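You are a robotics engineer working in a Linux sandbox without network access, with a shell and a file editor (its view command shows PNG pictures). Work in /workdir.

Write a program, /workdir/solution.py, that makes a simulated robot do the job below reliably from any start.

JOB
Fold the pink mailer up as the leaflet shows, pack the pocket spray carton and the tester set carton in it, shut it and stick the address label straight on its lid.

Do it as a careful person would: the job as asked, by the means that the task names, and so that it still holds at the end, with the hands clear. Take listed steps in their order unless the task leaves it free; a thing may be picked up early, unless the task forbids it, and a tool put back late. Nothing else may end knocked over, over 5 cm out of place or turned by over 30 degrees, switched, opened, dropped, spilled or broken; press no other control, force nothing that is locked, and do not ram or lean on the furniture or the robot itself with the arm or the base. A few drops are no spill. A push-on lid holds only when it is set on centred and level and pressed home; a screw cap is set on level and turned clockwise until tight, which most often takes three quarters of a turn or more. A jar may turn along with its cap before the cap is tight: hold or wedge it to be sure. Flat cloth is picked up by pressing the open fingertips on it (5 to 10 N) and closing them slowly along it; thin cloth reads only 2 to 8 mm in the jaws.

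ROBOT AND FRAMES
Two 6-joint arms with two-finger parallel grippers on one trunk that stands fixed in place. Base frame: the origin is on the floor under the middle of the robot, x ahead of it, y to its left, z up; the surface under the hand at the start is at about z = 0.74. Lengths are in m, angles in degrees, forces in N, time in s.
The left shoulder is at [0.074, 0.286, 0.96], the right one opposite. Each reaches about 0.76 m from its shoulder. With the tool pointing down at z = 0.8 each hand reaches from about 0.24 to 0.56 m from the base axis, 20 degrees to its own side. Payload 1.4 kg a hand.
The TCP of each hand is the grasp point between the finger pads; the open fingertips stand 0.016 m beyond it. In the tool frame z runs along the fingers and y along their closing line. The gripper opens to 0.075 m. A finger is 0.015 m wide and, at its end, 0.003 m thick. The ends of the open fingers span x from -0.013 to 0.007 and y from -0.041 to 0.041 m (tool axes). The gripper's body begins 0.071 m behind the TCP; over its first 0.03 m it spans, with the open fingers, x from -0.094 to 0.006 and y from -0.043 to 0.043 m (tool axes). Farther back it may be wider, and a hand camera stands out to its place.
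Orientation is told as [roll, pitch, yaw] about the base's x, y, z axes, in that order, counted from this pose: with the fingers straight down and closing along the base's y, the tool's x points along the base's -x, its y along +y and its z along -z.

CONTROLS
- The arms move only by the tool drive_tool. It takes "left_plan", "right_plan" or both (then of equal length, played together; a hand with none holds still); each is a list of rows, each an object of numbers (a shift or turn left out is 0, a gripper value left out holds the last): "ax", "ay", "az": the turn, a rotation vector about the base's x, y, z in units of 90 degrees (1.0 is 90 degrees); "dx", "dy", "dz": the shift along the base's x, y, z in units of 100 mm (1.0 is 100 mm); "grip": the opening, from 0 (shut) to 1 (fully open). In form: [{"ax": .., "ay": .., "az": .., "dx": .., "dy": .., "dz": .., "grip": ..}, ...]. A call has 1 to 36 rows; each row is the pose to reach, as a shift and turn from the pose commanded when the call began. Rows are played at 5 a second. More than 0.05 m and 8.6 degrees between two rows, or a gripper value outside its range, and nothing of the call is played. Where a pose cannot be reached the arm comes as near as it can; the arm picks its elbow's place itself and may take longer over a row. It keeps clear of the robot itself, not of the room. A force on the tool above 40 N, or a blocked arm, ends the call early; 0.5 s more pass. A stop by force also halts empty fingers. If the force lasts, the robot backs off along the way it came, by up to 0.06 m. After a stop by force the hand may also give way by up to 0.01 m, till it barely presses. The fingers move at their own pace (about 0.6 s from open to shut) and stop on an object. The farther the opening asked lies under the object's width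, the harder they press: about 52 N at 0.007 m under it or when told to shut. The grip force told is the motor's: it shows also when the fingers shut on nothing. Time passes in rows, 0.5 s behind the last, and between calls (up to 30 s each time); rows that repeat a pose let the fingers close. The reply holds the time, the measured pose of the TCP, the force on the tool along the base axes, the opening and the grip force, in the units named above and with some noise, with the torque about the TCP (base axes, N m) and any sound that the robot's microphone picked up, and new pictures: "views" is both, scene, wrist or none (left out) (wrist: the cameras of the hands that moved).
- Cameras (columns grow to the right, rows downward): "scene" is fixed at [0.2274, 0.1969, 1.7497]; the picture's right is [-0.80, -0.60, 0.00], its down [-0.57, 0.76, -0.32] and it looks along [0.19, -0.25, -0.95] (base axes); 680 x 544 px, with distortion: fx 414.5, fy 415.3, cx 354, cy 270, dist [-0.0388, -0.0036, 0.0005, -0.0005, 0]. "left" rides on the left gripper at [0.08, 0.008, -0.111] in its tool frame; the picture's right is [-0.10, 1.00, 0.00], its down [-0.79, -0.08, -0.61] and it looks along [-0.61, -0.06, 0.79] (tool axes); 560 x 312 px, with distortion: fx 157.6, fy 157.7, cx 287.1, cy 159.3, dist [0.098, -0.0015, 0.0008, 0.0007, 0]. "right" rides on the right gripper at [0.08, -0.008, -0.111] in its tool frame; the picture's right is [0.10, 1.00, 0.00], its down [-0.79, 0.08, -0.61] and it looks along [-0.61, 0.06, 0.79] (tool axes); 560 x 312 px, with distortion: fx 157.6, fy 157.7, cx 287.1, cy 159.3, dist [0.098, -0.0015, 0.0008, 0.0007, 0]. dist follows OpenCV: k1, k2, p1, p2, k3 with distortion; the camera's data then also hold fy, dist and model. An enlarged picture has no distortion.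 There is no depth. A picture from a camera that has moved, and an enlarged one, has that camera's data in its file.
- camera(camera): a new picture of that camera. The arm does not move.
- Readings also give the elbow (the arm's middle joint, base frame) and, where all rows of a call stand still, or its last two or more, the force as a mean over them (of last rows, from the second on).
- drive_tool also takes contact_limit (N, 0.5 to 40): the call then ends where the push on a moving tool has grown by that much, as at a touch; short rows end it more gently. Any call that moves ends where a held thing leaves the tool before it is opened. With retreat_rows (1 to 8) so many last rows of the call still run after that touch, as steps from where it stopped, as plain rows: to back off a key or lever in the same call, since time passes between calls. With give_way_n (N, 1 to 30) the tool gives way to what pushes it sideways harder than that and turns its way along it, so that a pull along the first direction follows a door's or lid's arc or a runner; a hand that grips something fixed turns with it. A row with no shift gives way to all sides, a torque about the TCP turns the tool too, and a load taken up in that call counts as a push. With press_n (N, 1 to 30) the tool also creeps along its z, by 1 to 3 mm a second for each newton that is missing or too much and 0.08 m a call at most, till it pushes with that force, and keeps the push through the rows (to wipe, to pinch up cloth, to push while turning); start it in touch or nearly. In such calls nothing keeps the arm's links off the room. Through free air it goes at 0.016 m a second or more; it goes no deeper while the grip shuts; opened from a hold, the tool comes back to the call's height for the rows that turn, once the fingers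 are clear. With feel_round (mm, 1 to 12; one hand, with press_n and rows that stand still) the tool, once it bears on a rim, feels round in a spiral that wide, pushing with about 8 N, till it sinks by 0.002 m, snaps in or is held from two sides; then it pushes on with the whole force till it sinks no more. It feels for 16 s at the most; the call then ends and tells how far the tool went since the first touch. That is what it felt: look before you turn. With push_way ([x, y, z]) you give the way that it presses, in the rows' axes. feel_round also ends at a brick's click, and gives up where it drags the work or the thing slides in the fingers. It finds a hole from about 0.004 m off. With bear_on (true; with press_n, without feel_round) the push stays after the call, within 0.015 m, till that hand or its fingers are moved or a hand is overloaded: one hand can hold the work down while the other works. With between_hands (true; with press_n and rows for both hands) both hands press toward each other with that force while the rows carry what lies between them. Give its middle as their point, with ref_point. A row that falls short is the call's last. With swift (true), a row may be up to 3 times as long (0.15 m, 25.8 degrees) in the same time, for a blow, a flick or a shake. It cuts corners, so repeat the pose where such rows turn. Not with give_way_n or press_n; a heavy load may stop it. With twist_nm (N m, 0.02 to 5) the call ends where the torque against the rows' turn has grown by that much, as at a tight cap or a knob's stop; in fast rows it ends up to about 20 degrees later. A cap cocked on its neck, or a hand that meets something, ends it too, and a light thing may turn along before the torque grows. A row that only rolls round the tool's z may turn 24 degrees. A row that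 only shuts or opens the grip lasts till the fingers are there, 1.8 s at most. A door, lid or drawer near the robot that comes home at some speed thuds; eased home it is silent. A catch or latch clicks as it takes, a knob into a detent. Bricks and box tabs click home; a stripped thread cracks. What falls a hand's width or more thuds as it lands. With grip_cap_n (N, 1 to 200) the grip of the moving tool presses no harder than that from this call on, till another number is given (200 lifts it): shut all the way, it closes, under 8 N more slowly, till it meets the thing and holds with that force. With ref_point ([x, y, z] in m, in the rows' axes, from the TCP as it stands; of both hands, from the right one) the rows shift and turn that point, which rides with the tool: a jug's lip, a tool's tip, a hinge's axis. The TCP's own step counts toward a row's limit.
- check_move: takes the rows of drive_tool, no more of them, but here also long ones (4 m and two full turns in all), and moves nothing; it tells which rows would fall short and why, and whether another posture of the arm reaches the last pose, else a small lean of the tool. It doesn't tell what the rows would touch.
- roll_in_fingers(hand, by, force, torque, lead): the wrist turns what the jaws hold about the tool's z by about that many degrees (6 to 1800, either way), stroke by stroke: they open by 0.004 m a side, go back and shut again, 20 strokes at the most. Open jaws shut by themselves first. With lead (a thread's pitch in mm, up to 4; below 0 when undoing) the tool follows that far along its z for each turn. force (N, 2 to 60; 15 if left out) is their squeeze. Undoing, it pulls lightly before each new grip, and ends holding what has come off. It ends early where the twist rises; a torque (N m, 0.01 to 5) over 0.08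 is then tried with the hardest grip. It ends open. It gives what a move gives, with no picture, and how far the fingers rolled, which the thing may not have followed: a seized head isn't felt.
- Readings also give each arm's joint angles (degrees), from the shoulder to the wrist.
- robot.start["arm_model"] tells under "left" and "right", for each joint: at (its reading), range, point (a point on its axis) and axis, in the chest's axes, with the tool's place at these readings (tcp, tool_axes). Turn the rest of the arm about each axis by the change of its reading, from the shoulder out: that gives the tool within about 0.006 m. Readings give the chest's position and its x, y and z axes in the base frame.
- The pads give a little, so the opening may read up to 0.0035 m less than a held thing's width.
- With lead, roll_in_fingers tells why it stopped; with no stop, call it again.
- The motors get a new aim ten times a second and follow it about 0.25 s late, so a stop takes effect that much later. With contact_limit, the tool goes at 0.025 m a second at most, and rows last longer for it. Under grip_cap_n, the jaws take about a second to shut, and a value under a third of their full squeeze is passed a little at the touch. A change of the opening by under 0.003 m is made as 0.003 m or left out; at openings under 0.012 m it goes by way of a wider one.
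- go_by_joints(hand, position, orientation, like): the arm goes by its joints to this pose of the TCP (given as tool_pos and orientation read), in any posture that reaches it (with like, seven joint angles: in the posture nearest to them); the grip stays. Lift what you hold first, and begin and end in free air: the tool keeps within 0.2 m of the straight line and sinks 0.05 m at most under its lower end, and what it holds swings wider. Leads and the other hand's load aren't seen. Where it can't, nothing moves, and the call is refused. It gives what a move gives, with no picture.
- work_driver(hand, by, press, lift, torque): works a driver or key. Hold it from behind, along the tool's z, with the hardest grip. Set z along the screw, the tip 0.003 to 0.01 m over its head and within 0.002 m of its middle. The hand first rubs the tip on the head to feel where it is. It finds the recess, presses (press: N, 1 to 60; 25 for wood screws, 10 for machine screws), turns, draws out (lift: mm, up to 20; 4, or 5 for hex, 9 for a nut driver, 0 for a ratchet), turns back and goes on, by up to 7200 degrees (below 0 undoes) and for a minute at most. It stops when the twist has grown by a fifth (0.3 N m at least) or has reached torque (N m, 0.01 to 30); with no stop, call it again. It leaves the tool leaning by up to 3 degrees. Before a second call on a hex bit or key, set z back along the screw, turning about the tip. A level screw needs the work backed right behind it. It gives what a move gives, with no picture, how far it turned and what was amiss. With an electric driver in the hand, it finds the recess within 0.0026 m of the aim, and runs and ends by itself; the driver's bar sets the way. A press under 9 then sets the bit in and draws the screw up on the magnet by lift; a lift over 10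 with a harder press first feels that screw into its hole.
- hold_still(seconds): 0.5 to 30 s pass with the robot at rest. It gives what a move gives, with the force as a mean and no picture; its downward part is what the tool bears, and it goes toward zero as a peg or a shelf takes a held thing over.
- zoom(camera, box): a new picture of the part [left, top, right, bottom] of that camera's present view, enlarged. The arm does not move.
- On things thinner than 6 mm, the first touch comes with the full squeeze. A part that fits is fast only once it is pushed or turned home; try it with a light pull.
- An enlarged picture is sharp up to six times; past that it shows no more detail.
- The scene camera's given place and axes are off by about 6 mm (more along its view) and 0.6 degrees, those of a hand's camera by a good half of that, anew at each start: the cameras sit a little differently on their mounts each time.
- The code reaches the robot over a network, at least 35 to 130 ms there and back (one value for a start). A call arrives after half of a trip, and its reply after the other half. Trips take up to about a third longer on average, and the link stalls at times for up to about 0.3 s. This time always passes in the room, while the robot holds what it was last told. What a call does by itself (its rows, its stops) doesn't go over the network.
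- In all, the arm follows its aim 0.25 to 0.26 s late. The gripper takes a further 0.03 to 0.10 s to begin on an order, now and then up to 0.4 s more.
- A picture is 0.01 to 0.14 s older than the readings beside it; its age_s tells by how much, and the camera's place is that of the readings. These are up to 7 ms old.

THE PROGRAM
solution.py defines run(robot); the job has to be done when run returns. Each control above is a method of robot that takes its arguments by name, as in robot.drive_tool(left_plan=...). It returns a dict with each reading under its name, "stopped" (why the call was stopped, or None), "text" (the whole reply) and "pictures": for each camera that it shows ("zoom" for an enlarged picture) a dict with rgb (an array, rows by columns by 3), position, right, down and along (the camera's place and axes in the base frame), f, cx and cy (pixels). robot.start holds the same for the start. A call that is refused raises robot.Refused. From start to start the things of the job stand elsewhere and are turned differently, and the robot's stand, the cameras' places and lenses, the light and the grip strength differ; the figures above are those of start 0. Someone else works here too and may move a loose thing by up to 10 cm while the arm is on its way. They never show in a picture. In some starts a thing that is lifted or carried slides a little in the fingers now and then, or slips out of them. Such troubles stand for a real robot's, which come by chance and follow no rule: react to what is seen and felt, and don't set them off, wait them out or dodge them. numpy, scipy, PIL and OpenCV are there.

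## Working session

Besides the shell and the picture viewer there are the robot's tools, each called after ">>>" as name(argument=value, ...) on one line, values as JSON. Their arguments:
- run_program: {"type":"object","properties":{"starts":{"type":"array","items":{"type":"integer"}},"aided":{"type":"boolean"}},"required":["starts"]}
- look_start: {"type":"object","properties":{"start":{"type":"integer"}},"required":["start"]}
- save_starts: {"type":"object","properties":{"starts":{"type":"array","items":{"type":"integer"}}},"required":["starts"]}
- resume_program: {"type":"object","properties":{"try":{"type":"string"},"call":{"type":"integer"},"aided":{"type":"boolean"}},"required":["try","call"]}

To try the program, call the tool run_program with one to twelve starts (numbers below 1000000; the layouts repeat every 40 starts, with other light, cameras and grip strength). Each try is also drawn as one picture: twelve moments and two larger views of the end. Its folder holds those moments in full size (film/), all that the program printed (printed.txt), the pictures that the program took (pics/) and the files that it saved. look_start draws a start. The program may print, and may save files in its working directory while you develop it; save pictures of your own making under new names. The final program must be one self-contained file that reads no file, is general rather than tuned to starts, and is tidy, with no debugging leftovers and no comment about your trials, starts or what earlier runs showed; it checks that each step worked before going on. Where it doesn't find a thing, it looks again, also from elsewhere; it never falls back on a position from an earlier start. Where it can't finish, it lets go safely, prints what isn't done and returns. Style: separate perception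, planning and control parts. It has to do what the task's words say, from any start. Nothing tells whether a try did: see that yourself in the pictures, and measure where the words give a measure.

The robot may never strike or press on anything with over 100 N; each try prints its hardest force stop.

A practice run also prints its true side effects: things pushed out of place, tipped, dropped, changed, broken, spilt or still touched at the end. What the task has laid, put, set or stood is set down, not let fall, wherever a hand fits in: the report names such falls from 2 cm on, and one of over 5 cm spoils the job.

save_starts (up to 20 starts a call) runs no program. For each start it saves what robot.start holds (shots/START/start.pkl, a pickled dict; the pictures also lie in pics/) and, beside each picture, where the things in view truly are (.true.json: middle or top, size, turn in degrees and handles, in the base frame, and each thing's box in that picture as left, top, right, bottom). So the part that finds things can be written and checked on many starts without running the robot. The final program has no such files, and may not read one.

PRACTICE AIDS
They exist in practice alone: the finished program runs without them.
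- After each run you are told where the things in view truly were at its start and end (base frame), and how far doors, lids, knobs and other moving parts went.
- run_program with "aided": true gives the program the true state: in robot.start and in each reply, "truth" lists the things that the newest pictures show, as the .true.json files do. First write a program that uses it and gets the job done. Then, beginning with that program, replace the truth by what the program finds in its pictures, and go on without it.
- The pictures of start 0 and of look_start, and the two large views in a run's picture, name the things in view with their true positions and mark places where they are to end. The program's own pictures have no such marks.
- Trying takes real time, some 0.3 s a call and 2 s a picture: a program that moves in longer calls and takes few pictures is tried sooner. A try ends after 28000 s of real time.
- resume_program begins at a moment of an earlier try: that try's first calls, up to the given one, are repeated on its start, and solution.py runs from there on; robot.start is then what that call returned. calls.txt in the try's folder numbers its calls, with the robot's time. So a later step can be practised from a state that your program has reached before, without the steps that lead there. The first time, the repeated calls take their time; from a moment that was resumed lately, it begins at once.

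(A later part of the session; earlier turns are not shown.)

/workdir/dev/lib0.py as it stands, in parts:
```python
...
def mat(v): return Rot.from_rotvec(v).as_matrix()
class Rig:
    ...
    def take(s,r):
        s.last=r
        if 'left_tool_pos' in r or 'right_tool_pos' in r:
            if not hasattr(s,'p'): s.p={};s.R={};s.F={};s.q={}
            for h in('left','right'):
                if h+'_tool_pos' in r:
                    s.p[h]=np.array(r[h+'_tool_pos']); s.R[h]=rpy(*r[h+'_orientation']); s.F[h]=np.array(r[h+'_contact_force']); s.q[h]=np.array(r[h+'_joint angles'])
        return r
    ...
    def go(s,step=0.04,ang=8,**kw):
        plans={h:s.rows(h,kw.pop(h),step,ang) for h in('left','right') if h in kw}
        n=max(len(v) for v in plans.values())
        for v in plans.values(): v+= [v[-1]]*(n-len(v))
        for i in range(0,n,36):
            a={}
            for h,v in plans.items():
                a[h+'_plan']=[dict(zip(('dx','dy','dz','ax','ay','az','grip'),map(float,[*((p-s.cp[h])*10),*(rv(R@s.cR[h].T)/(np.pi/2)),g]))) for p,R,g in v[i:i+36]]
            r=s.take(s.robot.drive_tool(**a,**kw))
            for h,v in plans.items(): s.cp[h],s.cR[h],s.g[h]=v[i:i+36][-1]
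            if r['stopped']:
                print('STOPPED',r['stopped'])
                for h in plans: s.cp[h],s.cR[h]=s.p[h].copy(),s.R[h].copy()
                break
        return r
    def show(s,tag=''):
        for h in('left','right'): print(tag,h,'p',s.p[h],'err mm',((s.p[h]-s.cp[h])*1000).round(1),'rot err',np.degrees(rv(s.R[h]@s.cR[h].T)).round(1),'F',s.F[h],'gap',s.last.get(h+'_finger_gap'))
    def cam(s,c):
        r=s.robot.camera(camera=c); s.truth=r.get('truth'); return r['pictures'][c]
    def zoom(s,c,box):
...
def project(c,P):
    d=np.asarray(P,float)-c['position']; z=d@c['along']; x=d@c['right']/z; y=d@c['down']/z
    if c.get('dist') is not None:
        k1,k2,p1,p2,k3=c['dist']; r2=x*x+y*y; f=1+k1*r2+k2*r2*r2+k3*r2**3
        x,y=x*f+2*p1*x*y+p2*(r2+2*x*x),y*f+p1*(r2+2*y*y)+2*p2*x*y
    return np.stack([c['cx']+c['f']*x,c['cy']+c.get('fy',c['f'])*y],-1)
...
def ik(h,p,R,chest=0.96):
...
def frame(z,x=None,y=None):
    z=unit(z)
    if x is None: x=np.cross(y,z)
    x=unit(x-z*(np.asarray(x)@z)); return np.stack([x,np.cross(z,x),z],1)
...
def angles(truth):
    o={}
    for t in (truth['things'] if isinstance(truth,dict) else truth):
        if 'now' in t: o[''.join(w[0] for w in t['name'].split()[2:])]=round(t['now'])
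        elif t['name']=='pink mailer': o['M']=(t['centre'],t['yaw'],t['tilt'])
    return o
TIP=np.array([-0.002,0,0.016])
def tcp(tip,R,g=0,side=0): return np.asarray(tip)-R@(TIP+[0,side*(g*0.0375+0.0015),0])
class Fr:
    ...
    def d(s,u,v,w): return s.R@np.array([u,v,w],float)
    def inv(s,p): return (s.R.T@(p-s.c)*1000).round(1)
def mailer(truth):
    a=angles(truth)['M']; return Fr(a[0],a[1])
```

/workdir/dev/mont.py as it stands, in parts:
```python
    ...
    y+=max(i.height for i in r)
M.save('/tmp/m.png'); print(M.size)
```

>>> run_program(starts=[7], aided=true)

```text
start 7: the program ran to its end; ended at 59 s after 23 calls; force stops 0; side effects: order box is still touched; picture: runs/014_start7/film.png
truly, at the start (base frame, m): pink mailer middle [0.374, 0.027, 0.741], turned -110.0 degrees; pocket spray carton middle [0.369, 0.295, 0.749], turned -34.0 degrees; pink mailer inside top [0.378, 0.025, 0.742], turned -110.0 degrees; tester set carton middle [0.517, 0.297, 0.748], turned -145.0 degrees; address label middle [0.433, -0.366, 0.815], turned -95.0 degrees; pink mailer left front ear middle [0.335, 0.153, 0.741], turned to -0.0 degrees (shut 90.0, open 0.0); pink mailer left wall top middle [0.424, 0.167, 0.741], turned to -0.0 degrees (shut 90.0, open 0.0); pink mailer left inner wall middle [0.434, 0.196, 0.741], turned to -0.0 degrees (shut 90.0, open 0.0); pink mailer left outer wall middle [0.413, 0.136, 0.741], turned to -0.0 degrees (shut 90.0, open 0.0); pink mailer right front ear middle [0.264, -0.047, 0.741], turned to -0.0 degrees (shut 90.0, open 0.0); pink mailer right wall top middle [0.324, -0.114, 0.741], turned to -0.0 degrees (shut 90.0, open 0.0); pink mailer right outer wall middle [0.335, -0.083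, 0.741], turned to -0.0 degrees (shut 90.0, open 0.0); pink mailer right inner wall middle [0.314, -0.143, 0.741], turned to -0.0 degrees (shut 90.0, open 0.0); pink mailer front wall middle [0.298, 0.053, 0.741], turned to 0.0 degrees (shut 90.0, open 0.0); pink mailer left back ear middle [0.484, 0.101, 0.741], turned to 0.0 degrees (shut 90.0, open 0.0); pink mailer right back ear middle [0.413, -0.1, 0.741], turned to 0.0 degrees (shut 90.0, open 0.0)
truly, at the end (base frame, m): pink mailer middle [0.376, 0.023, 0.741], turned -110.0 degrees; pocket spray carton middle [0.369, 0.295, 0.749], turned -34.0 degrees; pink mailer inside top [0.38, 0.021, 0.742], turned -110.0 degrees; tester set carton middle [0.517, 0.297, 0.748], turned -145.0 degrees; address label middle [0.433, -0.366, 0.815], turned -95.0 degrees; pink mailer right inner wall middle [0.319, -0.134, 0.767], turned to 30.1 degrees (shut 90.0, open 0.0); pink mailer back wall middle [0.452, -0.005, 0.741], turned to 0.0 degrees (shut 90.0, open 0.0); pink mailer right wall top middle [0.326, -0.117, 0.743], turned to 25.6 degrees (shut 90.0, open 0.0); pink mailer right outer wall middle [0.336, -0.087, 0.741], turned to 0.0 degrees (shut 90.0, open 0.0); pink mailer front wall middle [0.301, 0.05, 0.741], turned to 0.1 degrees (shut 90.0, open 0.0); pink mailer right back ear middle [0.414, -0.104, 0.741], turned to 0.0 degrees (shut 90.0, open 0.0); pink mailer left outer wall middle [0.415, 0.132, 0.741], turned to 0.0 degrees (shut 90.0, open 0.0); pink mailer left back ear middle [0.486, 0.096, 0.741], turned to 0.0 degrees (shut 90.0, open 0.0); pink mailer right front ear middle [0.266, -0.051, 0.741], turned to 0.0 degrees (shut 90.0, open 0.0); pink mailer left front ear middle [0.338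, 0.15, 0.741], turned to 0.0 degrees (shut 90.0, open 0.0); pink mailer lid middle [0.526, -0.032, 0.741], turned to -0.0 degrees (shut 90.0, open 0.0)
truly, parts that move: pink mailer left front ear turns from 90 (shut) to 0 (open) degrees: -0 at the start, -0 to -0 on the way, 0 at the end; pink mailer left wall top turns from 90 (shut) to 0 (open) degrees: -0 at the start, -0 to -0 on the way, -0 at the end; pink mailer left inner wall turns from 90 (shut) to 0 (open) degrees: -0 at the start, -0 to -0 on the way, -0 at the end; pink mailer left outer wall turns from 90 (shut) to 0 (open) degrees: -0 at the start, -0 to -0 on the way, 0 at the end; pink mailer right front ear turns from 90 (shut) to 0 (open) degrees: -0 at the start, -0 to -0 on the way, 0 at the end; pink mailer right wall top turns from 90 (shut) to 0 (open) degrees: -0 at the start, -0 to 67.1 on the way, 25.6 at the end; pink mailer right outer wall turns from 90 (shut) to 0 (open) degrees: -0 at the start, -0.1 to 7.1 on the way, 0 at the end; pink mailer right inner wall turns from 90 (shut) to 0 (open) degrees: -0 at the start, -0 to 75.5 on the way, 30.1 at the end
L tip [23.6 22.1  5. ] err [ 3.  2. 30.] F [-4. -4. 14.] {}
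down tip [216.5  21.7   1.5] err [-1. -0.  4.] F [-1. -0.  5.] {}
in tip [215.   20.6   1.3] err [14. -1.  0.] F [ 6. -1.  7.] {}
in tip [209.6  19.2   1.3] err [27. -3. -3.] F [ 7. -1.  1.] {}
up tip [208.3  20.   10.5] err [26. -2. -9.] F [ 2.  0. -1.] {'riw': 2, 'rwt': 2, 'row': 2}
up tip [204.3  20.3  29.4] err [24. -1. -9.] F [ 2.  2. -0.] {'riw': 9, 'rwt': 10, 'row': 4}
up tip [194.6  20.5  42.5] err [ 22.  -1. -11.] F [2. 1. 1.] {'riw': 20, 'rwt': 22}
up tip [179.5  20.5  54.1] err [17. -1. -8.] F [4. 1. 6.] {'riw': 47, 'rwt': 16}
back tip [214.7  21.5  58.5] err [-0. -0. -1.] F [-2.  1. -0.] {'riw': 19, 'rwt': 5}
in tip [187.9  26.9  18.2] err [25.  5. -9.] F [ 8. -1.  4.] {'riw': 31, 'rwt': 9}
in tip [147.6  25.6  26.6] err [ 24.   4. -11.] F [5. 1. 2.] {'riw': 67, 'row': 5, 'rwt': 34}
in tip [109.3  22.1  40.4] err [ 8.  0. -0.] F [ 6. -2.  1.] {'riw': 76, 'row': 7, 'rwt': 67}
back tip [199.5  22.   44.9] err [-1.  0. -0.] F [-2.  1. -0.] {'riw': 38, 'rwt': 32, 'row': 1}
in tip [75.7 24.2 42.4] err [1. 2. 1.] F [ 0.  0. -1.] {'riw': 39, 'rwt': 34}
back tip [199.3  22.6  44.4] err [-1.  1. -1.] F [-2.  1. -1.] {'riw': 30, 'rwt': 26}
5s tip [199.4  22.6  44.2] err [-1.  1. -1.] F [-1.  0. -1.] {'riw': 30, 'rwt': 26}
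20s tip [199.7  22.5  44.2] err [-0.  0. -1.] F [-1.  1. -1.] {'riw': 30, 'rwt': 26}
{'M': ([0.376, 0.023, 0.741], -110.0, 0), 'riw': 30, 'bw': 0, 'rwt': 26, 'row': 0, 'fw': 0, 'rbe': 0, 'low': 0, 'lbe': 0, 'rfe': 0, 'lfe': 0, 'l': 0}
```

```bash
cd /workdir; cat > dev/e1.py <<'E'
def run(robot):
    r=Rig(robot); r.cam('scene'); M=mailer(r.truth)
    def st(tag,h='right',side=0):
        print(tag,'tip',M.inv(r.p[h]+r.R[h]@TIP),'err',(M.R.T@(r.p[h]-r.cp[h])*1000).round(0),'F',(M.R.T@r.F[h]).round(0),{k:v for k,v in angles(r.last['truth']).items() if v!=0 and k!='M'})
    RL=frame(M.d(0.7,0.0,-1),x=[-1,1,0])
    def RR(a): return mat(M.d(0,1,0)*np.radians(a))@frame(M.d(0,0.3,-1),y=M.d(1,0,0)*-1)
    def P(u,w,a): return (tcp(M(u,0,w),RR(a)),RR(a),0)
    def arc(a0,a1,rad,t): return [P(87+rad*np.cos(np.radians(a)),rad*np.sin(np.radians(a)),t) for a in np.linspace(a0,a1,int(abs(a1-a0)/10)+2)]
    r.go(left=[(r.cp['left']+[0,0,0.03],None,0),(tcp(M(-70,0,30),RL),RL,0)],right=[P(220,30,55)])
    r.go(left=[(tcp(M(-70,0,18),RL),RL,0)],step=0.01);r.go(left=[(tcp(M(-70,0,-25),RL),RL,0)],step=0.003); st('L','left',0)
    r.go(right=[P(200,10,55),P(158,7,55)],step=0.008);st('under')
    r.go(right=[P(148,20,55),P(135,30,55)],step=0.008);st('up')
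    r.go(right=[P(120,25,55)],step=0.008);st('in')
    for a in (90,125,150,175,190):
        r.go(right=arc(35,a,42,55 if a<100 else 30),step=0.015);st('fold %d'%a)
        r.go(right=arc(a,25,44,55 if a<100 else 30),step=0.015);st('  rel')
    print(angles(r.last['truth']))
E
cat dev/lib0.py dev/e1.py > solution.py
```

```text
(no output)
```

>>> resume_program(try="014_start7", call=22, aided=true)

```text
start 7: the program ran to its end; ended at 87 s after 17 calls; force stops 0; side effects: order box is still touched; picture: runs/015_start7/film.png
truly, at the start (base frame, m): pink mailer middle [0.374, 0.027, 0.741], turned -110.0 degrees; pocket spray carton middle [0.369, 0.295, 0.749], turned -34.0 degrees; pink mailer inside top [0.378, 0.025, 0.742], turned -110.0 degrees; tester set carton middle [0.517, 0.297, 0.748], turned -145.0 degrees; address label middle [0.433, -0.366, 0.815], turned -95.0 degrees; pink mailer left front ear middle [0.335, 0.153, 0.741], turned to -0.0 degrees (shut 90.0, open 0.0); pink mailer left wall top middle [0.424, 0.167, 0.741], turned to -0.0 degrees (shut 90.0, open 0.0); pink mailer left inner wall middle [0.434, 0.196, 0.741], turned to -0.0 degrees (shut 90.0, open 0.0); pink mailer left outer wall middle [0.413, 0.136, 0.741], turned to -0.0 degrees (shut 90.0, open 0.0); pink mailer right front ear middle [0.264, -0.047, 0.741], turned to -0.0 degrees (shut 90.0, open 0.0); pink mailer right wall top middle [0.324, -0.114, 0.741], turned to -0.0 degrees (shut 90.0, open 0.0); pink mailer right outer wall middle [0.335, -0.083, 0.741], turned to -0.0 degrees (shut 90.0, open 0.0); pink mailer right inner wall middle [0.314, -0.143, 0.741], turned to -0.0 degrees (shut 90.0, open 0.0); pink mailer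 front wall middle [0.298, 0.053, 0.741], turned to 0.0 degrees (shut 90.0, open 0.0); pink mailer left back ear middle [0.484, 0.101, 0.741], turned to 0.0 degrees (shut 90.0, open 0.0); pink mailer right back ear middle [0.413, -0.1, 0.741], turned to 0.0 degrees (shut 90.0, open 0.0)
truly, at the end (base frame, m): pink mailer middle [0.376, 0.037, 0.741], turned -112.0 degrees; pocket spray carton middle [0.369, 0.295, 0.749], turned -34.0 degrees; pink mailer inside top [0.38, 0.036, 0.742], turned -112.0 degrees; tester set carton middle [0.517, 0.297, 0.748], turned -145.0 degrees; address label middle [0.433, -0.366, 0.815], turned -95.0 degrees; pink mailer right inner wall middle [0.318, -0.108, 0.773], turned to 39.6 degrees (shut 90.0, open 0.0); pink mailer right outer wall middle [0.333, -0.071, 0.741], turned to 0.2 degrees (shut 90.0, open 0.0); pink mailer right wall top middle [0.321, -0.1, 0.743], turned to 37.4 degrees (shut 90.0, open 0.0); pink mailer left outer wall middle [0.419, 0.145, 0.741], turned to 0.1 degrees (shut 90.0, open 0.0); pink mailer right back ear middle [0.41, -0.091, 0.741], turned to 0.0 degrees (shut 90.0, open 0.0); pink mailer back wall middle [0.451, 0.007, 0.741], turned to 0.0 degrees (shut 90.0, open 0.0); pink mailer left back ear middle [0.489, 0.107, 0.741], turned to 0.2 degrees (shut 90.0, open 0.0); pink mailer front wall middle [0.301, 0.067, 0.741], turned to 0.2 degrees (shut 90.0, open 0.0); pink mailer right front ear middle [0.263, -0.032, 0.741], turned to 0.0 degrees (shut 90.0, open 0.0); pink mailer left wall top middle [0.431, 0.175, 0.741], turned to -0.0 degrees (shut 90.0, open 0.0); pink mailer left front ear middle [0.342, 0.165, 0.741], turned to 0.1 degrees (shut 90.0, open 0.0)
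truly, parts that move: pink mailer left front ear turns from 90 (shut) to 0 (open) degrees: -0 at the start, -0 to 0.1 on the way, 0.1 at the end; pink mailer left wall top turns from 90 (shut) to 0 (open) degrees: -0 at the start, -0 to -0 on the way, -0 at the end; pink mailer left inner wall turns from 90 (shut) to 0 (open) degrees: -0 at the start, -0 to -0 on the way, -0 at the end; pink mailer left outer wall turns from 90 (shut) to 0 (open) degrees: -0 at the start, -0 to 0.1 on the way, 0.1 at the end; pink mailer right front ear turns from 90 (shut) to 0 (open) degrees: -0 at the start, -0 to -0 on the way, 0 at the end; pink mailer right wall top turns from 90 (shut) to 0 (open) degrees: -0 at the start, -0 to 74 on the way, 37.4 at the end; pink mailer right outer wall turns from 90 (shut) to 0 (open) degrees: -0 at the start, -0.1 to 7.1 on the way, 0.2 at the end; pink mailer right inner wall turns from 90 (shut) to 0 (open) degrees: -0 at the start, -0 to 75.5 on the way, 39.6 at the end
L tip [-40.8   4.5  -0.9] err [29.  4. 24.] F [-7. -5. 21.] {'riw': 30, 'rwt': 26}
under tip [133.8   7.9  16.6] err [-28.   8.  13.] F [ 3. -1.  1.] {'riw': 52, 'rwt': 53}
up tip [114.    6.9  36.8] err [-25.   7.  10.] F [ 1.  1. -2.] {'riw': 63, 'rwt': 65, 'row': 6}
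in tip [97.8  7.7 34.2] err [-26.   8.  13.] F [ 4. -1.  1.] {'riw': 73, 'row': 4, 'rwt': 74}
fold 90 tip [56.2  8.8 58.7] err [-34.   9.  20.] F [ 2. -0.  1.] {'riw': 40, 'rwt': 38}
  rel tip [95.7  7.8 33.9] err [-34.   8.  19.] F [-1.  0.  2.] {'riw': 40, 'rwt': 38}
fold 125 tip [33.1  9.8 50.5] err [-34.  10.  18.] F [ 6. -2.  2.] {'riw': 40, 'rwt': 38}
  rel tip [96.2  8.7 35.8] err [-35.   9.  19.] F [ 1. -1.  2.] {'riw': 40, 'rwt': 38}
fold 150 tip [23.4  9.7 34.8] err [-31.  10.  16.] F [ 3. -0.  1.] {'rwt': 38, 'riw': 40}
  rel tip [97.5 10.7 34.6] err [-34.  11.  18.] F [ 0. -2.  3.] {'riw': 40, 'rwt': 38}
fold 175 tip [18.1  9.5 19.8] err [-31.  10.  18.] F [ 2. -0. -0.] {'rwt': 38, 'riw': 40}
  rel tip [97.3 11.1 35.9] err [-34.  11.  19.] F [-1.  0.  0.] {'riw': 40, 'rwt': 38}
fold 190 tip [15.4 10.5  9.8] err [-34.  11.  19.] F [ 2. -1.  2.] {'rwt': 38, 'riw': 40}
  rel tip [97.7 11.3 34.7] err [-33.  11.  18.] F [-1. -1.  0.] {'riw': 40, 'rwt': 37}
{'M': ([0.376, 0.037, 0.741], -112.0, 0), 'riw': 40, 'row': 0, 'rwt': 37, 'low': 0, 'rbe': 0, 'bw': 0, 'lbe': 0, 'fw': 0, 'rfe': 0, 'lwt': 0, 'lfe': 0}
```

```bash
cd /workdir; python3 - <<'E'
s=open('dev/lib0.py').read()
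s=s.replace("""        s.last=r
""","""        s.last=r
        ex=[l for l in r['text'].split('\\n') if not l.startswith(('left_','right_','chest','time_s','left joints','right joints','truth'))]
        if ex and not r['stopped']: print('TEXT',[e[:300] for e in ex])
""")
open('dev/lib0.py','w').write(s)
s=open('dev/e1.py').read()
s=s.replace("    r.go(left=[(r.cp['left']+[0,0,0.03]","    r.show();r.go(left=[(r.cp['left']+[0,0,0.03],None,0)]);r.show();r.go(right=[(r.cp['right']+[0,0,0.03],None,1)]);r.show()\n    r.go(left=[(r.cp['left']+[0,0,0.03]").replace("right=[P(220,30,55)])\n","right=[P(220,30,55)]);r.show();print(r.q,ik('right',*P(220,30,55)[:2]));return\n")
open('dev/e2.py','w').write(s)
E
cat dev/lib0.py dev/e2.py > solution.py; cat runs/015*/calls.txt | tail -19 | head -6
```

```text
21 38.1 s drive_tool
22 43.6 s hold_still
23 43.7 s camera
24 44.8 s drive_tool
25 45.8 s drive_tool
26 49.3 s drive_tool
```

>>> resume_program(try="014_start7", call=22, aided=true)

```text
start 7: the program ran to its end; ended at 47 s after 4 calls; force stops 0; side effects: order box is still touched; picture: runs/016_start7/film.png
truly, at the start (base frame, m): pink mailer middle [0.374, 0.027, 0.741], turned -110.0 degrees; pocket spray carton middle [0.369, 0.295, 0.749], turned -34.0 degrees; pink mailer inside top [0.378, 0.025, 0.742], turned -110.0 degrees; tester set carton middle [0.517, 0.297, 0.748], turned -145.0 degrees; address label middle [0.433, -0.366, 0.815], turned -95.0 degrees; pink mailer left front ear middle [0.335, 0.153, 0.741], turned to -0.0 degrees (shut 90.0, open 0.0); pink mailer left wall top middle [0.424, 0.167, 0.741], turned to -0.0 degrees (shut 90.0, open 0.0); pink mailer left inner wall middle [0.434, 0.196, 0.741],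 turned to -0.0 degrees (shut 90.0, open 0.0); pink mailer left outer wall middle [0.413, 0.136, 0.741], turned to -0.0 degrees (shut 90.0, open 0.0); pink mailer right front ear middle [0.264, -0.047, 0.741], turned to -0.0 degrees (shut 90.0, open 0.0); pink mailer right wall top middle [0.324, -0.114, 0.741], turned to -0.0 degrees (shut 90.0, open 0.0); pink mailer right outer wall middle [0.335, -0.083, 0.741], turned to -0.0 degrees (shut 90.0, open 0.0); pink mailer right inner wall middle [0.314, -0.143, 0.741], turned to -0.0 degrees (shut 90.0, open 0.0); pink mailer front wall middle [0.298, 0.053, 0.741], turned to 0.0 degrees (shut 90.0, open 0.0); pink mailer left back ear middle [0.484, 0.101, 0.741], turned to 0.0 degrees (shut 90.0, open 0.0); pink mailer right back ear middle [0.413, -0.1, 0.741], turned to 0.0 degrees (shut 90.0, open 0.0)
truly, at the end (base frame, m): pink mailer middle [0.375, 0.026, 0.741], turned -110.0 degrees; pocket spray carton middle [0.369, 0.295, 0.749], turned -34.0 degrees; pink mailer inside top [0.379, 0.025, 0.742], turned -110.0 degrees; tester set carton middle [0.517, 0.297, 0.748], turned -145.0 degrees; address label middle [0.433, -0.366, 0.815], turned -95.0 degrees; pink mailer left outer wall middle [0.415, 0.135, 0.741], turned to 0.1 degrees (shut 90.0, open 0.0); pink mailer right inner wall middle [0.318, -0.131, 0.767], turned to 30.2 degrees (shut 90.0, open 0.0); pink mailer left wall top middle [0.426, 0.165, 0.741], turned to 0.0 degrees (shut 90.0, open 0.0); pink mailer left front ear middle [0.337, 0.153, 0.741], turned to 0.0 degrees (shut 90.0, open 0.0); pink mailer left back ear middle [0.486, 0.099, 0.741], turned to 0.1 degrees (shut 90.0, open 0.0); pink mailer right wall top middle [0.324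, -0.113, 0.743], turned to 25.7 degrees (shut 90.0, open 0.0); pink mailer left inner wall middle [0.437, 0.195, 0.741], turned to 0.0 degrees (shut 90.0, open 0.0); pink mailer right outer wall middle [0.335, -0.083, 0.741], turned to 0.0 degrees (shut 90.0, open 0.0); pink mailer front wall middle [0.3, 0.054, 0.741], turned to 0.1 degrees (shut 90.0, open 0.0); pink mailer back wall middle [0.451, -0.002, 0.741], turned to -0.0 degrees (shut 90.0, open 0.0); pink mailer right back ear middle [0.412, -0.101, 0.741], turned to 0.0 degrees (shut 90.0, open 0.0)
truly, parts that move: pink mailer left front ear turns from 90 (shut) to 0 (open) degrees: -0 at the start, -0 to -0 on the way, 0 at the end; pink mailer left wall top turns from 90 (shut) to 0 (open) degrees: -0 at the start, -0 to -0 on the way, 0 at the end; pink mailer left inner wall turns from 90 (shut) to 0 (open) degrees: -0 at the start, -0 to -0 on the way, 0 at the end; pink mailer left outer wall turns from 90 (shut) to 0 (open) degrees: -0 at the start, -0 to 0.1 on the way, 0.1 at the end; pink mailer right front ear turns from 90 (shut) to 0 (open) degrees: -0 at the start, -0 to -0 on the way, 0 at the end; pink mailer right wall top turns from 90 (shut) to 0 (open) degrees: -0 at the start, -0 to 25.7 on the way, 25.7 at the end; pink mailer right outer wall turns from 90 (shut) to 0 (open) degrees: -0 at the start, -0 to -0 on the way, 0 at the end; pink mailer right inner wall turns from 90 (shut) to 0 (open) degrees: -0 at the start, -0 to 30.2 on the way, 30.2 at the end
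 left p [0.3862 0.0067 0.7573] err mm [0. 0. 0.] rot err [0. 0. 0.] F [-1.2  4.6 13.5] gap 0.0
 right p [ 0.3319 -0.1362  0.8114] err mm [0. 0. 0.] rot err [0. 0. 0.] F [ 1.2 -0.4 -0.5] gap 0.075
 left p [0.3837 0.0075 0.7607] err mm [ -2.5   0.8 -26.6] rot err [ 1.4 -0.7 -0.2] F [ 1.3 -1.2 -2.4] gap 0.0
 right p [ 0.3318 -0.1361  0.8114] err mm [-0.1  0.1  0. ] rot err [0. 0. 0.] F [0.6 0.6 0.3] gap 0.075
 left p [0.3835 0.0087 0.7607] err mm [ -2.7   2.  -26.6] rot err [ 1.7 -0.8 -0. ] F [ 1.6 -0.7 -0.8] gap 0.0
 right p [ 0.3308 -0.1369  0.8413] err mm [-1.1 -0.7 -0.1] rot err [-0.1  0.   0.1] F [-1.1  0.6 -0.9] gap 0.075
TEXT ["right hand out of reach, approached as far as the arm can: row 4 (row 4: the arm would meet the robot's body; short by 0.019 m and 7.0 degrees)"]
 left p [0.4    0.1011 0.7566] err mm [ -1.5   2.5 -26.1] rot err [ 2.7 -2.1 -0.6] F [-5.6  1.3  1.7] gap 0.0
 right p [ 0.3073 -0.1702  0.8077] err mm [16.8 22.7 29.2] rot err [-13.4   4.8  -0.1] F [ 0.9 -0.3  1. ] gap 0.015
{'left': array([ 19.6,  50.1,   0. ,  89.7,  39.9,  58.2, -22.2]), 'right': array([  7.4,   5.9,   0. , 161.2, -24. ,  65.1,  42.2])} [ -7.4214  31.5869 168.2191 -59.2091 134.6839  38.0606]
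```

```bash
cd /workdir; python3 - <<'E'
s=open('dev/lib0.py').read()
s=s.replace("""            if r['stopped']:
""","""            for h in plans:
                if h+' hand out of reach' in r['text']: s.cp[h],s.cR[h]=s.p[h].copy(),s.R[h].copy()
            if r['stopped']:
""").replace("for h in plans: s.cp[h],s.cR[h]=s.p[h].copy(),s.R[h].copy()\n                break","for h in (s.cp if 'limit' in r['stopped'] else plans): s.cp[h],s.cR[h]=s.p[h].copy(),s.R[h].copy()\n                break")
open('dev/lib0.py','w').write(s)
s=open('dev/e1.py').read()
s=s.replace("    r.go(left=[(r.cp['left']+[0,0,0.03]","    r.go(left=[(r.cp['left']+[0,0,0.05],None,0)]);r.cp['left']=r.p['left'].copy()\n    r.go(left=[(r.cp['left']+[0,0,0.01]").replace("55","40")
s=s.replace("P(200,10,40),P(158,7,40)","P(200,10,40),P(163,6,40)").replace("P(148,20,40),P(135,30,40)","P(155,25,40),P(145,40,40)").replace("P(120,25,40)","P(125,35,40),P(118,22,40)")
open('dev/e1.py','w').write(s)
E
cat dev/lib0.py dev/e1.py > solution.py
```

```text
(no output)
```

>>> resume_program(try="014_start7", call=22, aided=true)

```text
start 7: the program ran to its end; ended at 84 s after 18 calls; force stops 1, the hardest at 40 N; side effects: order box right inner is still touched; picture: runs/017_start7/film.png
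truly, at the start (base frame, m): pink mailer middle [0.374, 0.027, 0.741], turned -110.0 degrees; pocket spray carton middle [0.369, 0.295, 0.749], turned -34.0 degrees; pink mailer inside top [0.378, 0.025, 0.742], turned -110.0 degrees; tester set carton middle [0.517, 0.297, 0.748], turned -145.0 degrees; address label middle [0.433, -0.366, 0.815], turned -95.0 degrees; pink mailer left front ear middle [0.335, 0.153, 0.741], turned to -0.0 degrees (shut 90.0, open 0.0); pink mailer left wall top middle [0.424, 0.167, 0.741], turned to -0.0 degrees (shut 90.0, open 0.0); pink mailer left inner wall middle [0.434, 0.196, 0.741], turned to -0.0 degrees (shut 90.0, open 0.0); pink mailer left outer wall middle [0.413, 0.136, 0.741], turned to -0.0 degrees (shut 90.0, open 0.0); pink mailer right front ear middle [0.264, -0.047, 0.741], turned to -0.0 degrees (shut 90.0, open 0.0); pink mailer right wall top middle [0.324, -0.114, 0.741], turned to -0.0 degrees (shut 90.0, open 0.0); pink mailer right outer wall middle [0.335, -0.083, 0.741], turned to -0.0 degrees (shut 90.0, open 0.0); pink mailer right inner wall middle [0.314, -0.143, 0.741], turned to -0.0 degrees (shut 90.0, open 0.0); pink mailer front wall middle [0.298, 0.053, 0.741], turned to 0.0 degrees (shut 90.0, open 0.0); pink mailer left back ear middle [0.484, 0.101, 0.741], turned to 0.0 degrees (shut 90.0, open 0.0); pink mailer right back ear middle [0.413, -0.1, 0.741], turned to 0.0 degrees (shut 90.0, open 0.0)
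truly, at the end (base frame, m): pink mailer middle [0.377, 0.11, 0.742], turned -102.0 degrees; pocket spray carton middle [0.331, 0.364, 0.749], turned 12.0 degrees; pink mailer inside top [0.381, 0.109, 0.743], turned -102.0 degrees; tester set carton middle [0.557, 0.384, 0.748], turned 135.0 degrees; address label middle [0.433, -0.366, 0.815], turned -95.0 degrees; pink mailer right inner wall middle [0.341, -0.055, 0.765], turned to 47.9 degrees (shut 90.0, open 0.0); pink mailer back wall middle [0.456, 0.093, 0.741], turned to 0.4 degrees (shut 90.0, open 0.0); pink mailer right wall top middle [0.346, -0.035, 0.742], turned to 4.5 degrees (shut 90.0, open 0.0); pink mailer right back ear middle [0.432, -0.011, 0.742], turned to 0.4 degrees (shut 90.0, open 0.0); pink mailer right outer wall middle [0.352, -0.004, 0.742], turned to -0.6 degrees (shut 90.0, open 0.0); pink mailer lid middle [0.533, 0.076, 0.741], turned to 0.4 degrees (shut 90.0, open 0.0); pink mailer right front ear middle [0.277, 0.023, 0.744], turned to 0.4 degrees (shut 90.0, open 0.0); pink mailer right lid wing middle [0.513, -0.02, 0.741], turned to 0.1 degrees (shut 90.0, open 0.0); pink mailer front wall middle [0.299, 0.127, 0.743], turned to 0.4 degrees (shut 90.0, open 0.0); pink mailer left back ear middle [0.477, 0.198, 0.742], turned to 0.6 degrees (shut 90.0, open 0.0); pink mailer left outer wall middle [0.402, 0.224, 0.742], turned to -0.1 degrees (shut 90.0, open 0.0)
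truly, parts that move: pink mailer left front ear turns from 90 (shut) to 0 (open) degrees: -0 at the start, -0 to 0.2 on the way, 0.2 at the end; pink mailer left wall top turns from 90 (shut) to 0 (open) degrees: -0 at the start, -0.1 to -0 on the way, -0.1 at the end; pink mailer left inner wall turns from 90 (shut) to 0 (open) degrees: -0 at the start, -0 to -0 on the way, -0 at the end; pink mailer left outer wall turns from 90 (shut) to 0 (open) degrees: -0 at the start, -0.2 to 0.2 on the way, -0.1 at the end; pink mailer right front ear turns from 90 (shut) to 0 (open) degrees: -0 at the start, -0 to 0.4 on the way, 0.4 at the end; pink mailer right wall top turns from 90 (shut) to 0 (open) degrees: -0 at the start, -0 to 25.6 on the way, 4.5 at the end; pink mailer right outer wall turns from 90 (shut) to 0 (open) degrees: -0 at the start, -1 to -0 on the way, -0.6 at the end; pink mailer right inner wall turns from 90 (shut) to 0 (open) degrees: -0 at the start, -0 to 49.7 on the way, 47.9 at the end
 by 0.006 m and 2.0 degrees)"]
under tip [189.1   9.1  46.7] err [0. 0. 0.] F [-1. -0.  2.] {'riw': 40, 'rwt': 14}
TEXT ["right hand out of reach, approached as far as the arm can: row 1 (row 1: the arm would meet the robot's body; short by 0.007 m and 1.0 degrees)"]
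up tip [189.    9.2  46.8] err [0. 0. 0.] F [-1. -1.  2.] {'riw': 40, 'rwt': 14}
TEXT ["right hand out of reach, approached as far as the arm can: row 1 (row 1: the arm would meet the robot's body; short by 0.006 m and 1.0 degrees)"]
in tip [187.9   8.2  46.9] err [0. 0. 0.] F [ 1. -1.  4.] {'riw': 40, 'rwt': 14}
TEXT ["right hand out of reach, approached as far as the arm can: row 1 (row 1: the arm would meet the robot's body; short by 0.014 m and 1.0 degrees)"]
fold 90 tip [187.8   8.3  47. ] err [0. 0. 0.] F [ 2. -1.  3.] {'riw': 40, 'rwt': 14}
STOPPED stopped in row 7 (right hand): the force on the tool passed its limit at 40 N (the readings are from after the stop); the commanded pose is now the measured one
  rel tip [135.2  24.6  49.3] err [0. 0. 0.] F [ 0. -1.  1.] {'riw': 42, 'rwt': 16, 'lbe': 1}
TEXT ['stops so far: 1, the hardest at 40 N']
fold 125 tip [53.1 10.3 50.3] err [-9. 10. 15.] F [ 5. -1.  6.] {'riw': 47, 'rwt': 11, 'bw': 2, 'lbe': 1}
TEXT ['stops so far: 1, the hardest at 40 N']
  rel tip [100.6   8.8  45.1] err [-25.   9.  25.] F [ 1. -2.  9.] {'riw': 47, 'bw': 1, 'rwt': 6, 'row': -1, 'l': 1, 'lbe': 1}
TEXT ['stops so far: 1, the hardest at 40 N']
fold 150 tip [30.1 11.  47.1] err [-19.  11.  25.] F [ 4. -1.  8.] {'row': -1, 'riw': 48, 'rwt': 7, 'bw': 1, 'lbe': 1}
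TEXT ['stops so far: 1, the hardest at 40 N']
  rel tip [98.7 10.1 44.2] err [-27.  10.  24.] F [-1. -2.  7.] {'riw': 47, 'bw': 1, 'rwt': 5, 'row': -1, 'lbe': 1}
TEXT ['stops so far: 1, the hardest at 40 N']
fold 175 tip [12.7 17.3 42.3] err [-31.  17.  37.] F [ 5. -1.  9.] {'row': -1, 'rwt': 1, 'riw': 50, 'lbe': 1}
TEXT ['stops so far: 1, the hardest at 40 N']
  rel tip [100.4   8.5  44.9] err [-25.   8.  25.] F [-1. -1.  6.] {'riw': 47, 'rwt': 6, 'row': -1, 'lbe': 1}
TEXT ['stops so far: 1, the hardest at 40 N']
fold 190 tip [ 6.9 16.2 39.9] err [-36.  16.  45.] F [ 7. -2. 13.] {'row': -1, 'riw': 47, 'lbe': 1}
TEXT ['stops so far: 1, the hardest at 40 N']
  rel tip [100.5   6.5  44.3] err [-25.   6.  25.] F [ 2. -2.  8.] {'riw': 48, 'rwt': 4, 'row': -1, 'lbe': 1}
{'M': ([0.377, 0.11, 0.742], -102.0, 1), 'riw': 48, 'bw': 0, 'rwt': 4, 'rbe': 0, 'row': -1, 'l': 0, 'rfe': 0, 'rlw': 0, 'fw': 0, 'lbe': 1, 'low': 0}
```

```bash
cd /workdir; cat > /tmp/r.py <<'E'
exec(open('dev/lib0.py').read())
ims=[]
for i in range(20):
    d=pickle.load(open(f'shots/{i}/start.pkl','rb')); c=d['pictures']['scene']
    s=0.003
    y,x=np.meshgrid(np.arange(0.6,-0.6,-s),np.arange(1.05,0.0,-s))
    q=project(c,np.stack([x,y,0*x+0.74],-1)).astype(np.float32)
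    o=cv2.remap(c['rgb'],q[...,0],q[...,1],cv2.INTER_LINEAR)
    for X in (0.2,0.4,0.6,0.8): cv2.line(o,(0,int((1.05-X)/s)),(999,int((1.05-X)/s)),(255,255,0),1)
    for Y in (-0.4,-0.2,0,0.2,0.4): cv2.line(o,(int((0.6-Y)/s),0),(int((0.6-Y)/s),999),(255,255,0) if Y else (255,0,0),1)
    cv2.putText(o,str(i),(5,20),0,0.7,(255,0,0),2)
    ims.append(o)
cv2.imwrite('/tmp/m.png',np.vstack([np.hstack(ims[i:i+5]) for i in range(0,20,5)])[...,::-1])
E
python3 /tmp/r.py
```

```text
(no output)
```

View /tmp/m.png

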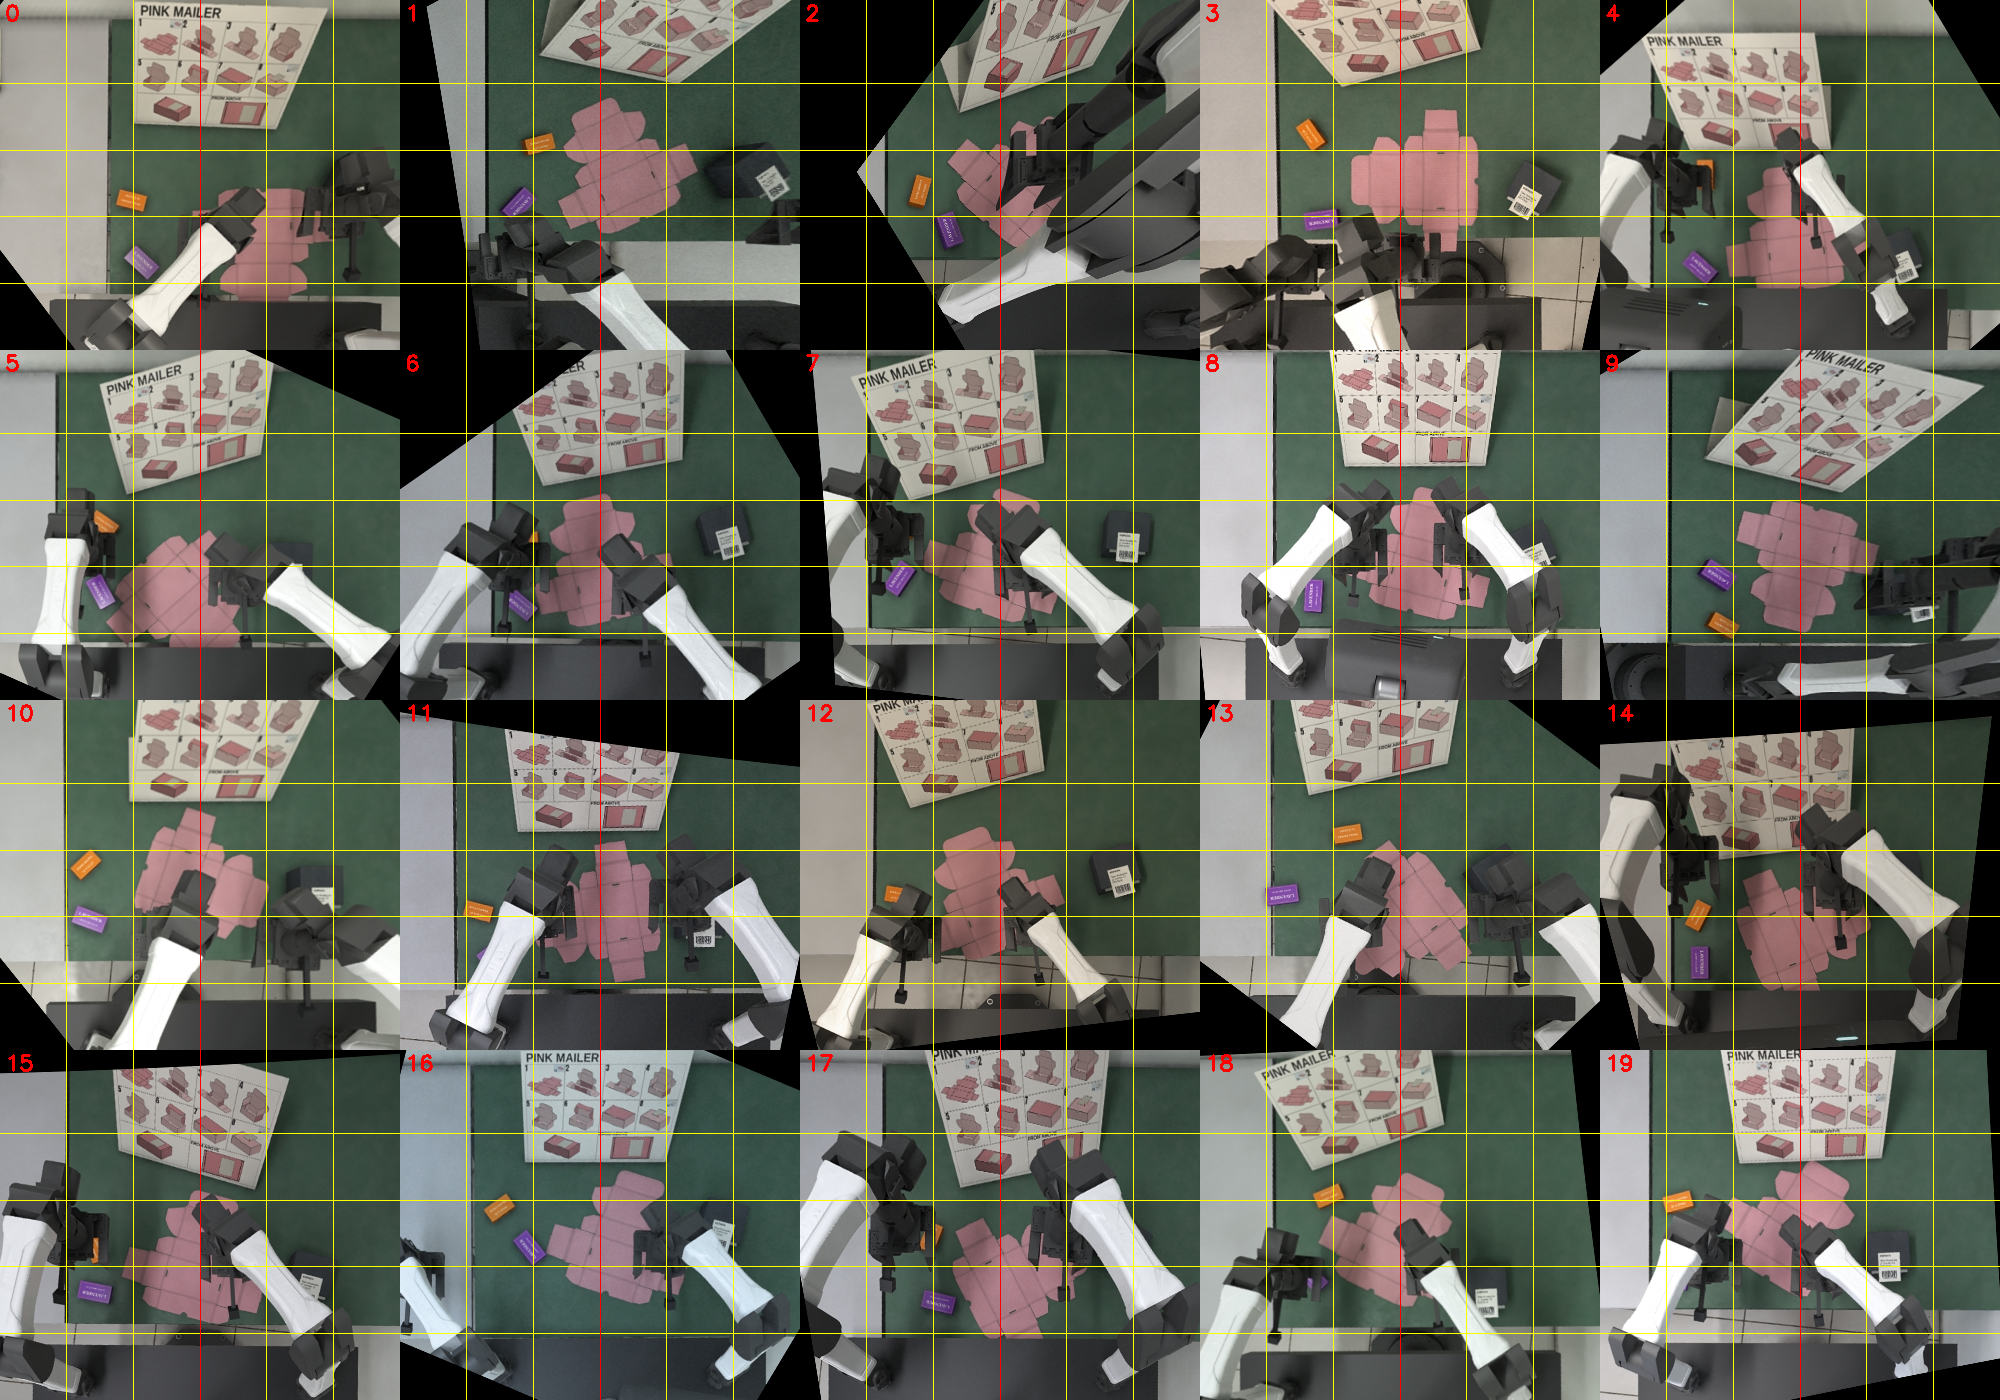

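```bash
cd /workdir; cat > dev/e1.py <<'E'
def run(robot):
    r=Rig(robot); r.cam('scene'); M=mailer(r.truth)
    def st(tag,h='right',side=-1):
        print(tag,'tip',M.inv(r.p[h]+r.R[h]@(TIP+[0,side*(r.last[h+'_finger_gap']/2+0.0015),0])),'err',(M.R.T@(r.p[h]-r.cp[h])*1000).round(0),'F',(M.R.T@r.F[h]).round(0),{k:v for k,v in angles(r.last['truth']).items() if v!=0 and k!='M'})
    def RR(a): return mat(M.d(0,1,0)*np.radians(a))@frame(M.d(0,0.2,-1),y=M.d(1,0,0)*-1)
    def to(u,w,a=10,g=0,step=0.01,v=10): r.go(right=[(tcp(M(u,v,w),RR(a),g,-1),RR(a),g)],step=step)
    to(215,45,20);to(200,20,20);to(150,35,20);st('in');to(115,35,15);st('in');to(110,18,10);st('in');to(110,0,10,step=0.003);st('down')
    to(110,40);to(130,70);to(215,60,20);st('rel')
    to(200,25,20);to(150,35,20);to(115,35,15);to(132,18,10);st('in');to(135,-20,10,step=0.003);st('down')
    to(130,40);to(130,70);to(215,60,20);st('rel')
    to(200,25,20);to(150,35,20);to(115,35,15);to(132,18,10);st('in');to(135,-20,10,step=0.003);st('down')
    r.take(robot.hold_still(seconds=20));st('20s')
    to(130,40);to(130,70);to(215,60,20);st('rel')
E
cat dev/lib0.py dev/e1.py > solution.py
```

```text
(no output)
```

>>> resume_program(try="014_start7", call=22, aided=true)

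```text
start 7: the program ran to its end; ended at 107 s after 27 calls; force stops 0; side effects: order box is still touched; picture: runs/018_start7/film.png
truly, at the start (base frame, m): pink mailer middle [0.374, 0.027, 0.741], turned -110.0 degrees; pocket spray carton middle [0.369, 0.295, 0.749], turned -34.0 degrees; pink mailer inside top [0.378, 0.025, 0.742], turned -110.0 degrees; tester set carton middle [0.517, 0.297, 0.748], turned -145.0 degrees; address label middle [0.433, -0.366, 0.815], turned -95.0 degrees; pink mailer left front ear middle [0.335, 0.153, 0.741], turned to -0.0 degrees (shut 90.0, open 0.0); pink mailer left wall top middle [0.424, 0.167, 0.741], turned to -0.0 degrees (shut 90.0, open 0.0); pink mailer left inner wall middle [0.434, 0.196, 0.741], turned to -0.0 degrees (shut 90.0, open 0.0); pink mailer left outer wall middle [0.413, 0.136, 0.741], turned to -0.0 degrees (shut 90.0, open 0.0); pink mailer right front ear middle [0.264, -0.047, 0.741], turned to -0.0 degrees (shut 90.0, open 0.0); pink mailer right wall top middle [0.324, -0.114, 0.741], turned to -0.0 degrees (shut 90.0, open 0.0); pink mailer right outer wall middle [0.335, -0.083, 0.741], turned to -0.0 degrees (shut 90.0, open 0.0); pink mailer right inner wall middle [0.314, -0.143, 0.741], turned to -0.0 degrees (shut 90.0, open 0.0); pink mailer front wall middle [0.298, 0.053, 0.741], turned to 0.0 degrees (shut 90.0, open 0.0); pink mailer left back ear middle [0.484, 0.101, 0.741], turned to 0.0 degrees (shut 90.0, open 0.0); pink mailer right back ear middle [0.413, -0.1, 0.741], turned to 0.0 degrees (shut 90.0, open 0.0)
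truly, at the end (base frame, m): pink mailer middle [0.376, 0.022, 0.741], turned -110.0 degrees; pocket spray carton middle [0.369, 0.295, 0.749], turned -34.0 degrees; pink mailer inside top [0.38, 0.02, 0.742], turned -110.0 degrees; tester set carton middle [0.517, 0.297, 0.748], turned -145.0 degrees; address label middle [0.433, -0.366, 0.815], turned -95.0 degrees; pink mailer back wall middle [0.452, -0.006, 0.741], turned to 0.0 degrees (shut 90.0, open 0.0); pink mailer front wall middle [0.301, 0.049, 0.741], turned to 0.1 degrees (shut 90.0, open 0.0); pink mailer right wall top middle [0.327, -0.115, 0.744], turned to 90.6 degrees (shut 90.0, open 0.0); pink mailer right inner wall middle [0.334, -0.097, 0.768], turned to 42.1 degrees (shut 90.0, open 0.0); pink mailer right outer wall middle [0.337, -0.088, 0.741], turned to 0.0 degrees (shut 90.0, open 0.0); pink mailer left outer wall middle [0.416, 0.131, 0.741], turned to 0.0 degrees (shut 90.0, open 0.0); pink mailer right back ear middle [0.415, -0.105, 0.741], turned to 0.0 degrees (shut 90.0, open 0.0); pink mailer left back ear middle [0.487, 0.095, 0.741], turned to 0.0 degrees (shut 90.0, open 0.0); pink mailer right front ear middle [0.266, -0.052, 0.741], turned to 0.0 degrees (shut 90.0, open 0.0); pink mailer left front ear middle [0.338, 0.149, 0.741], turned to 0.0 degrees (shut 90.0, open 0.0); pink mailer lid middle [0.527, -0.032, 0.741], turned to -0.0 degrees (shut 90.0, open 0.0)
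truly, parts that move: pink mailer left front ear turns from 90 (shut) to 0 (open) degrees: -0 at the start, -0 to -0 on the way, 0 at the end; pink mailer left wall top turns from 90 (shut) to 0 (open) degrees: -0 at the start, -0 to -0 on the way, -0 at the end; pink mailer left inner wall turns from 90 (shut) to 0 (open) degrees: -0 at the start, -0 to -0 on the way, -0 at the end; pink mailer left outer wall turns from 90 (shut) to 0 (open) degrees: -0 at the start, -0 to -0 on the way, 0 at the end; pink mailer right front ear turns from 90 (shut) to 0 (open) degrees: -0 at the start, -0 to -0 on the way, 0 at the end; pink mailer right wall top turns from 90 (shut) to 0 (open) degrees: -0 at the start, -0 to 150.1 on the way, 90.6 at the end; pink mailer right outer wall turns from 90 (shut) to 0 (open) degrees: -0 at the start, -0.2 to 5.1 on the way, 0 at the end; pink mailer right inner wall turns from 90 (shut) to 0 (open) degrees: -0 at the start, -0 to 76.4 on the way, 42.1 at the end
in tip [152.9   9.2  35.3] err [ 3. -1.  0.] F [ 5. -2.  1.] {'riw': 46, 'rwt': 43}
in tip [124.9   7.7  32.9] err [ 9. -2. -2.] F [ 4. -1.  1.] {'riw': 68, 'rwt': 69, 'row': 5}
in tip [118.7   7.8  18.3] err [ 8. -2.  0.] F [ 4. -4.  3.] {'riw': 76, 'rwt': 87}
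down tip [115.    7.8   7.6] err [ 5. -2.  8.] F [ 4. -3.  8.] {'riw': 74, 'rwt': 109}
rel tip [214.2   9.9  59.7] err [-1. -0. -0.] F [-1. -0. -0.] {'riw': 42, 'rwt': 56, 'row': 1}
in tip [127.4   9.9  22.2] err [-4. -0.  4.] F [ 4. -3.  4.] {'riw': 62, 'rwt': 87}
down tip [121.   12.    5.2] err [-13.   2.  25.] F [ 5. -3. 19.] {'riw': 30, 'rwt': 150}
rel tip [215.8   8.7  59.9] err [ 1. -1. -0.] F [-3. -0. -3.] {'riw': 42, 'rwt': 79}
in tip [129.   10.9  21.8] err [-3.  1.  4.] F [-1. -0.  2.] {'riw': 50, 'rwt': 98}
down tip [124.9  12.4   5.1] err [-9.  2. 25.] F [ 5. -5. 20.] {'riw': 30, 'rwt': 150}
20s tip [124.5  12.2   5. ] err [-10.   2.  25.] F [ 5. -3. 19.] {'riw': 30, 'rwt': 150}
rel tip [215.7   8.6  58.7] err [ 0. -1. -1.] F [-1.  1. -0.] {'rwt': 91, 'riw': 42}
```

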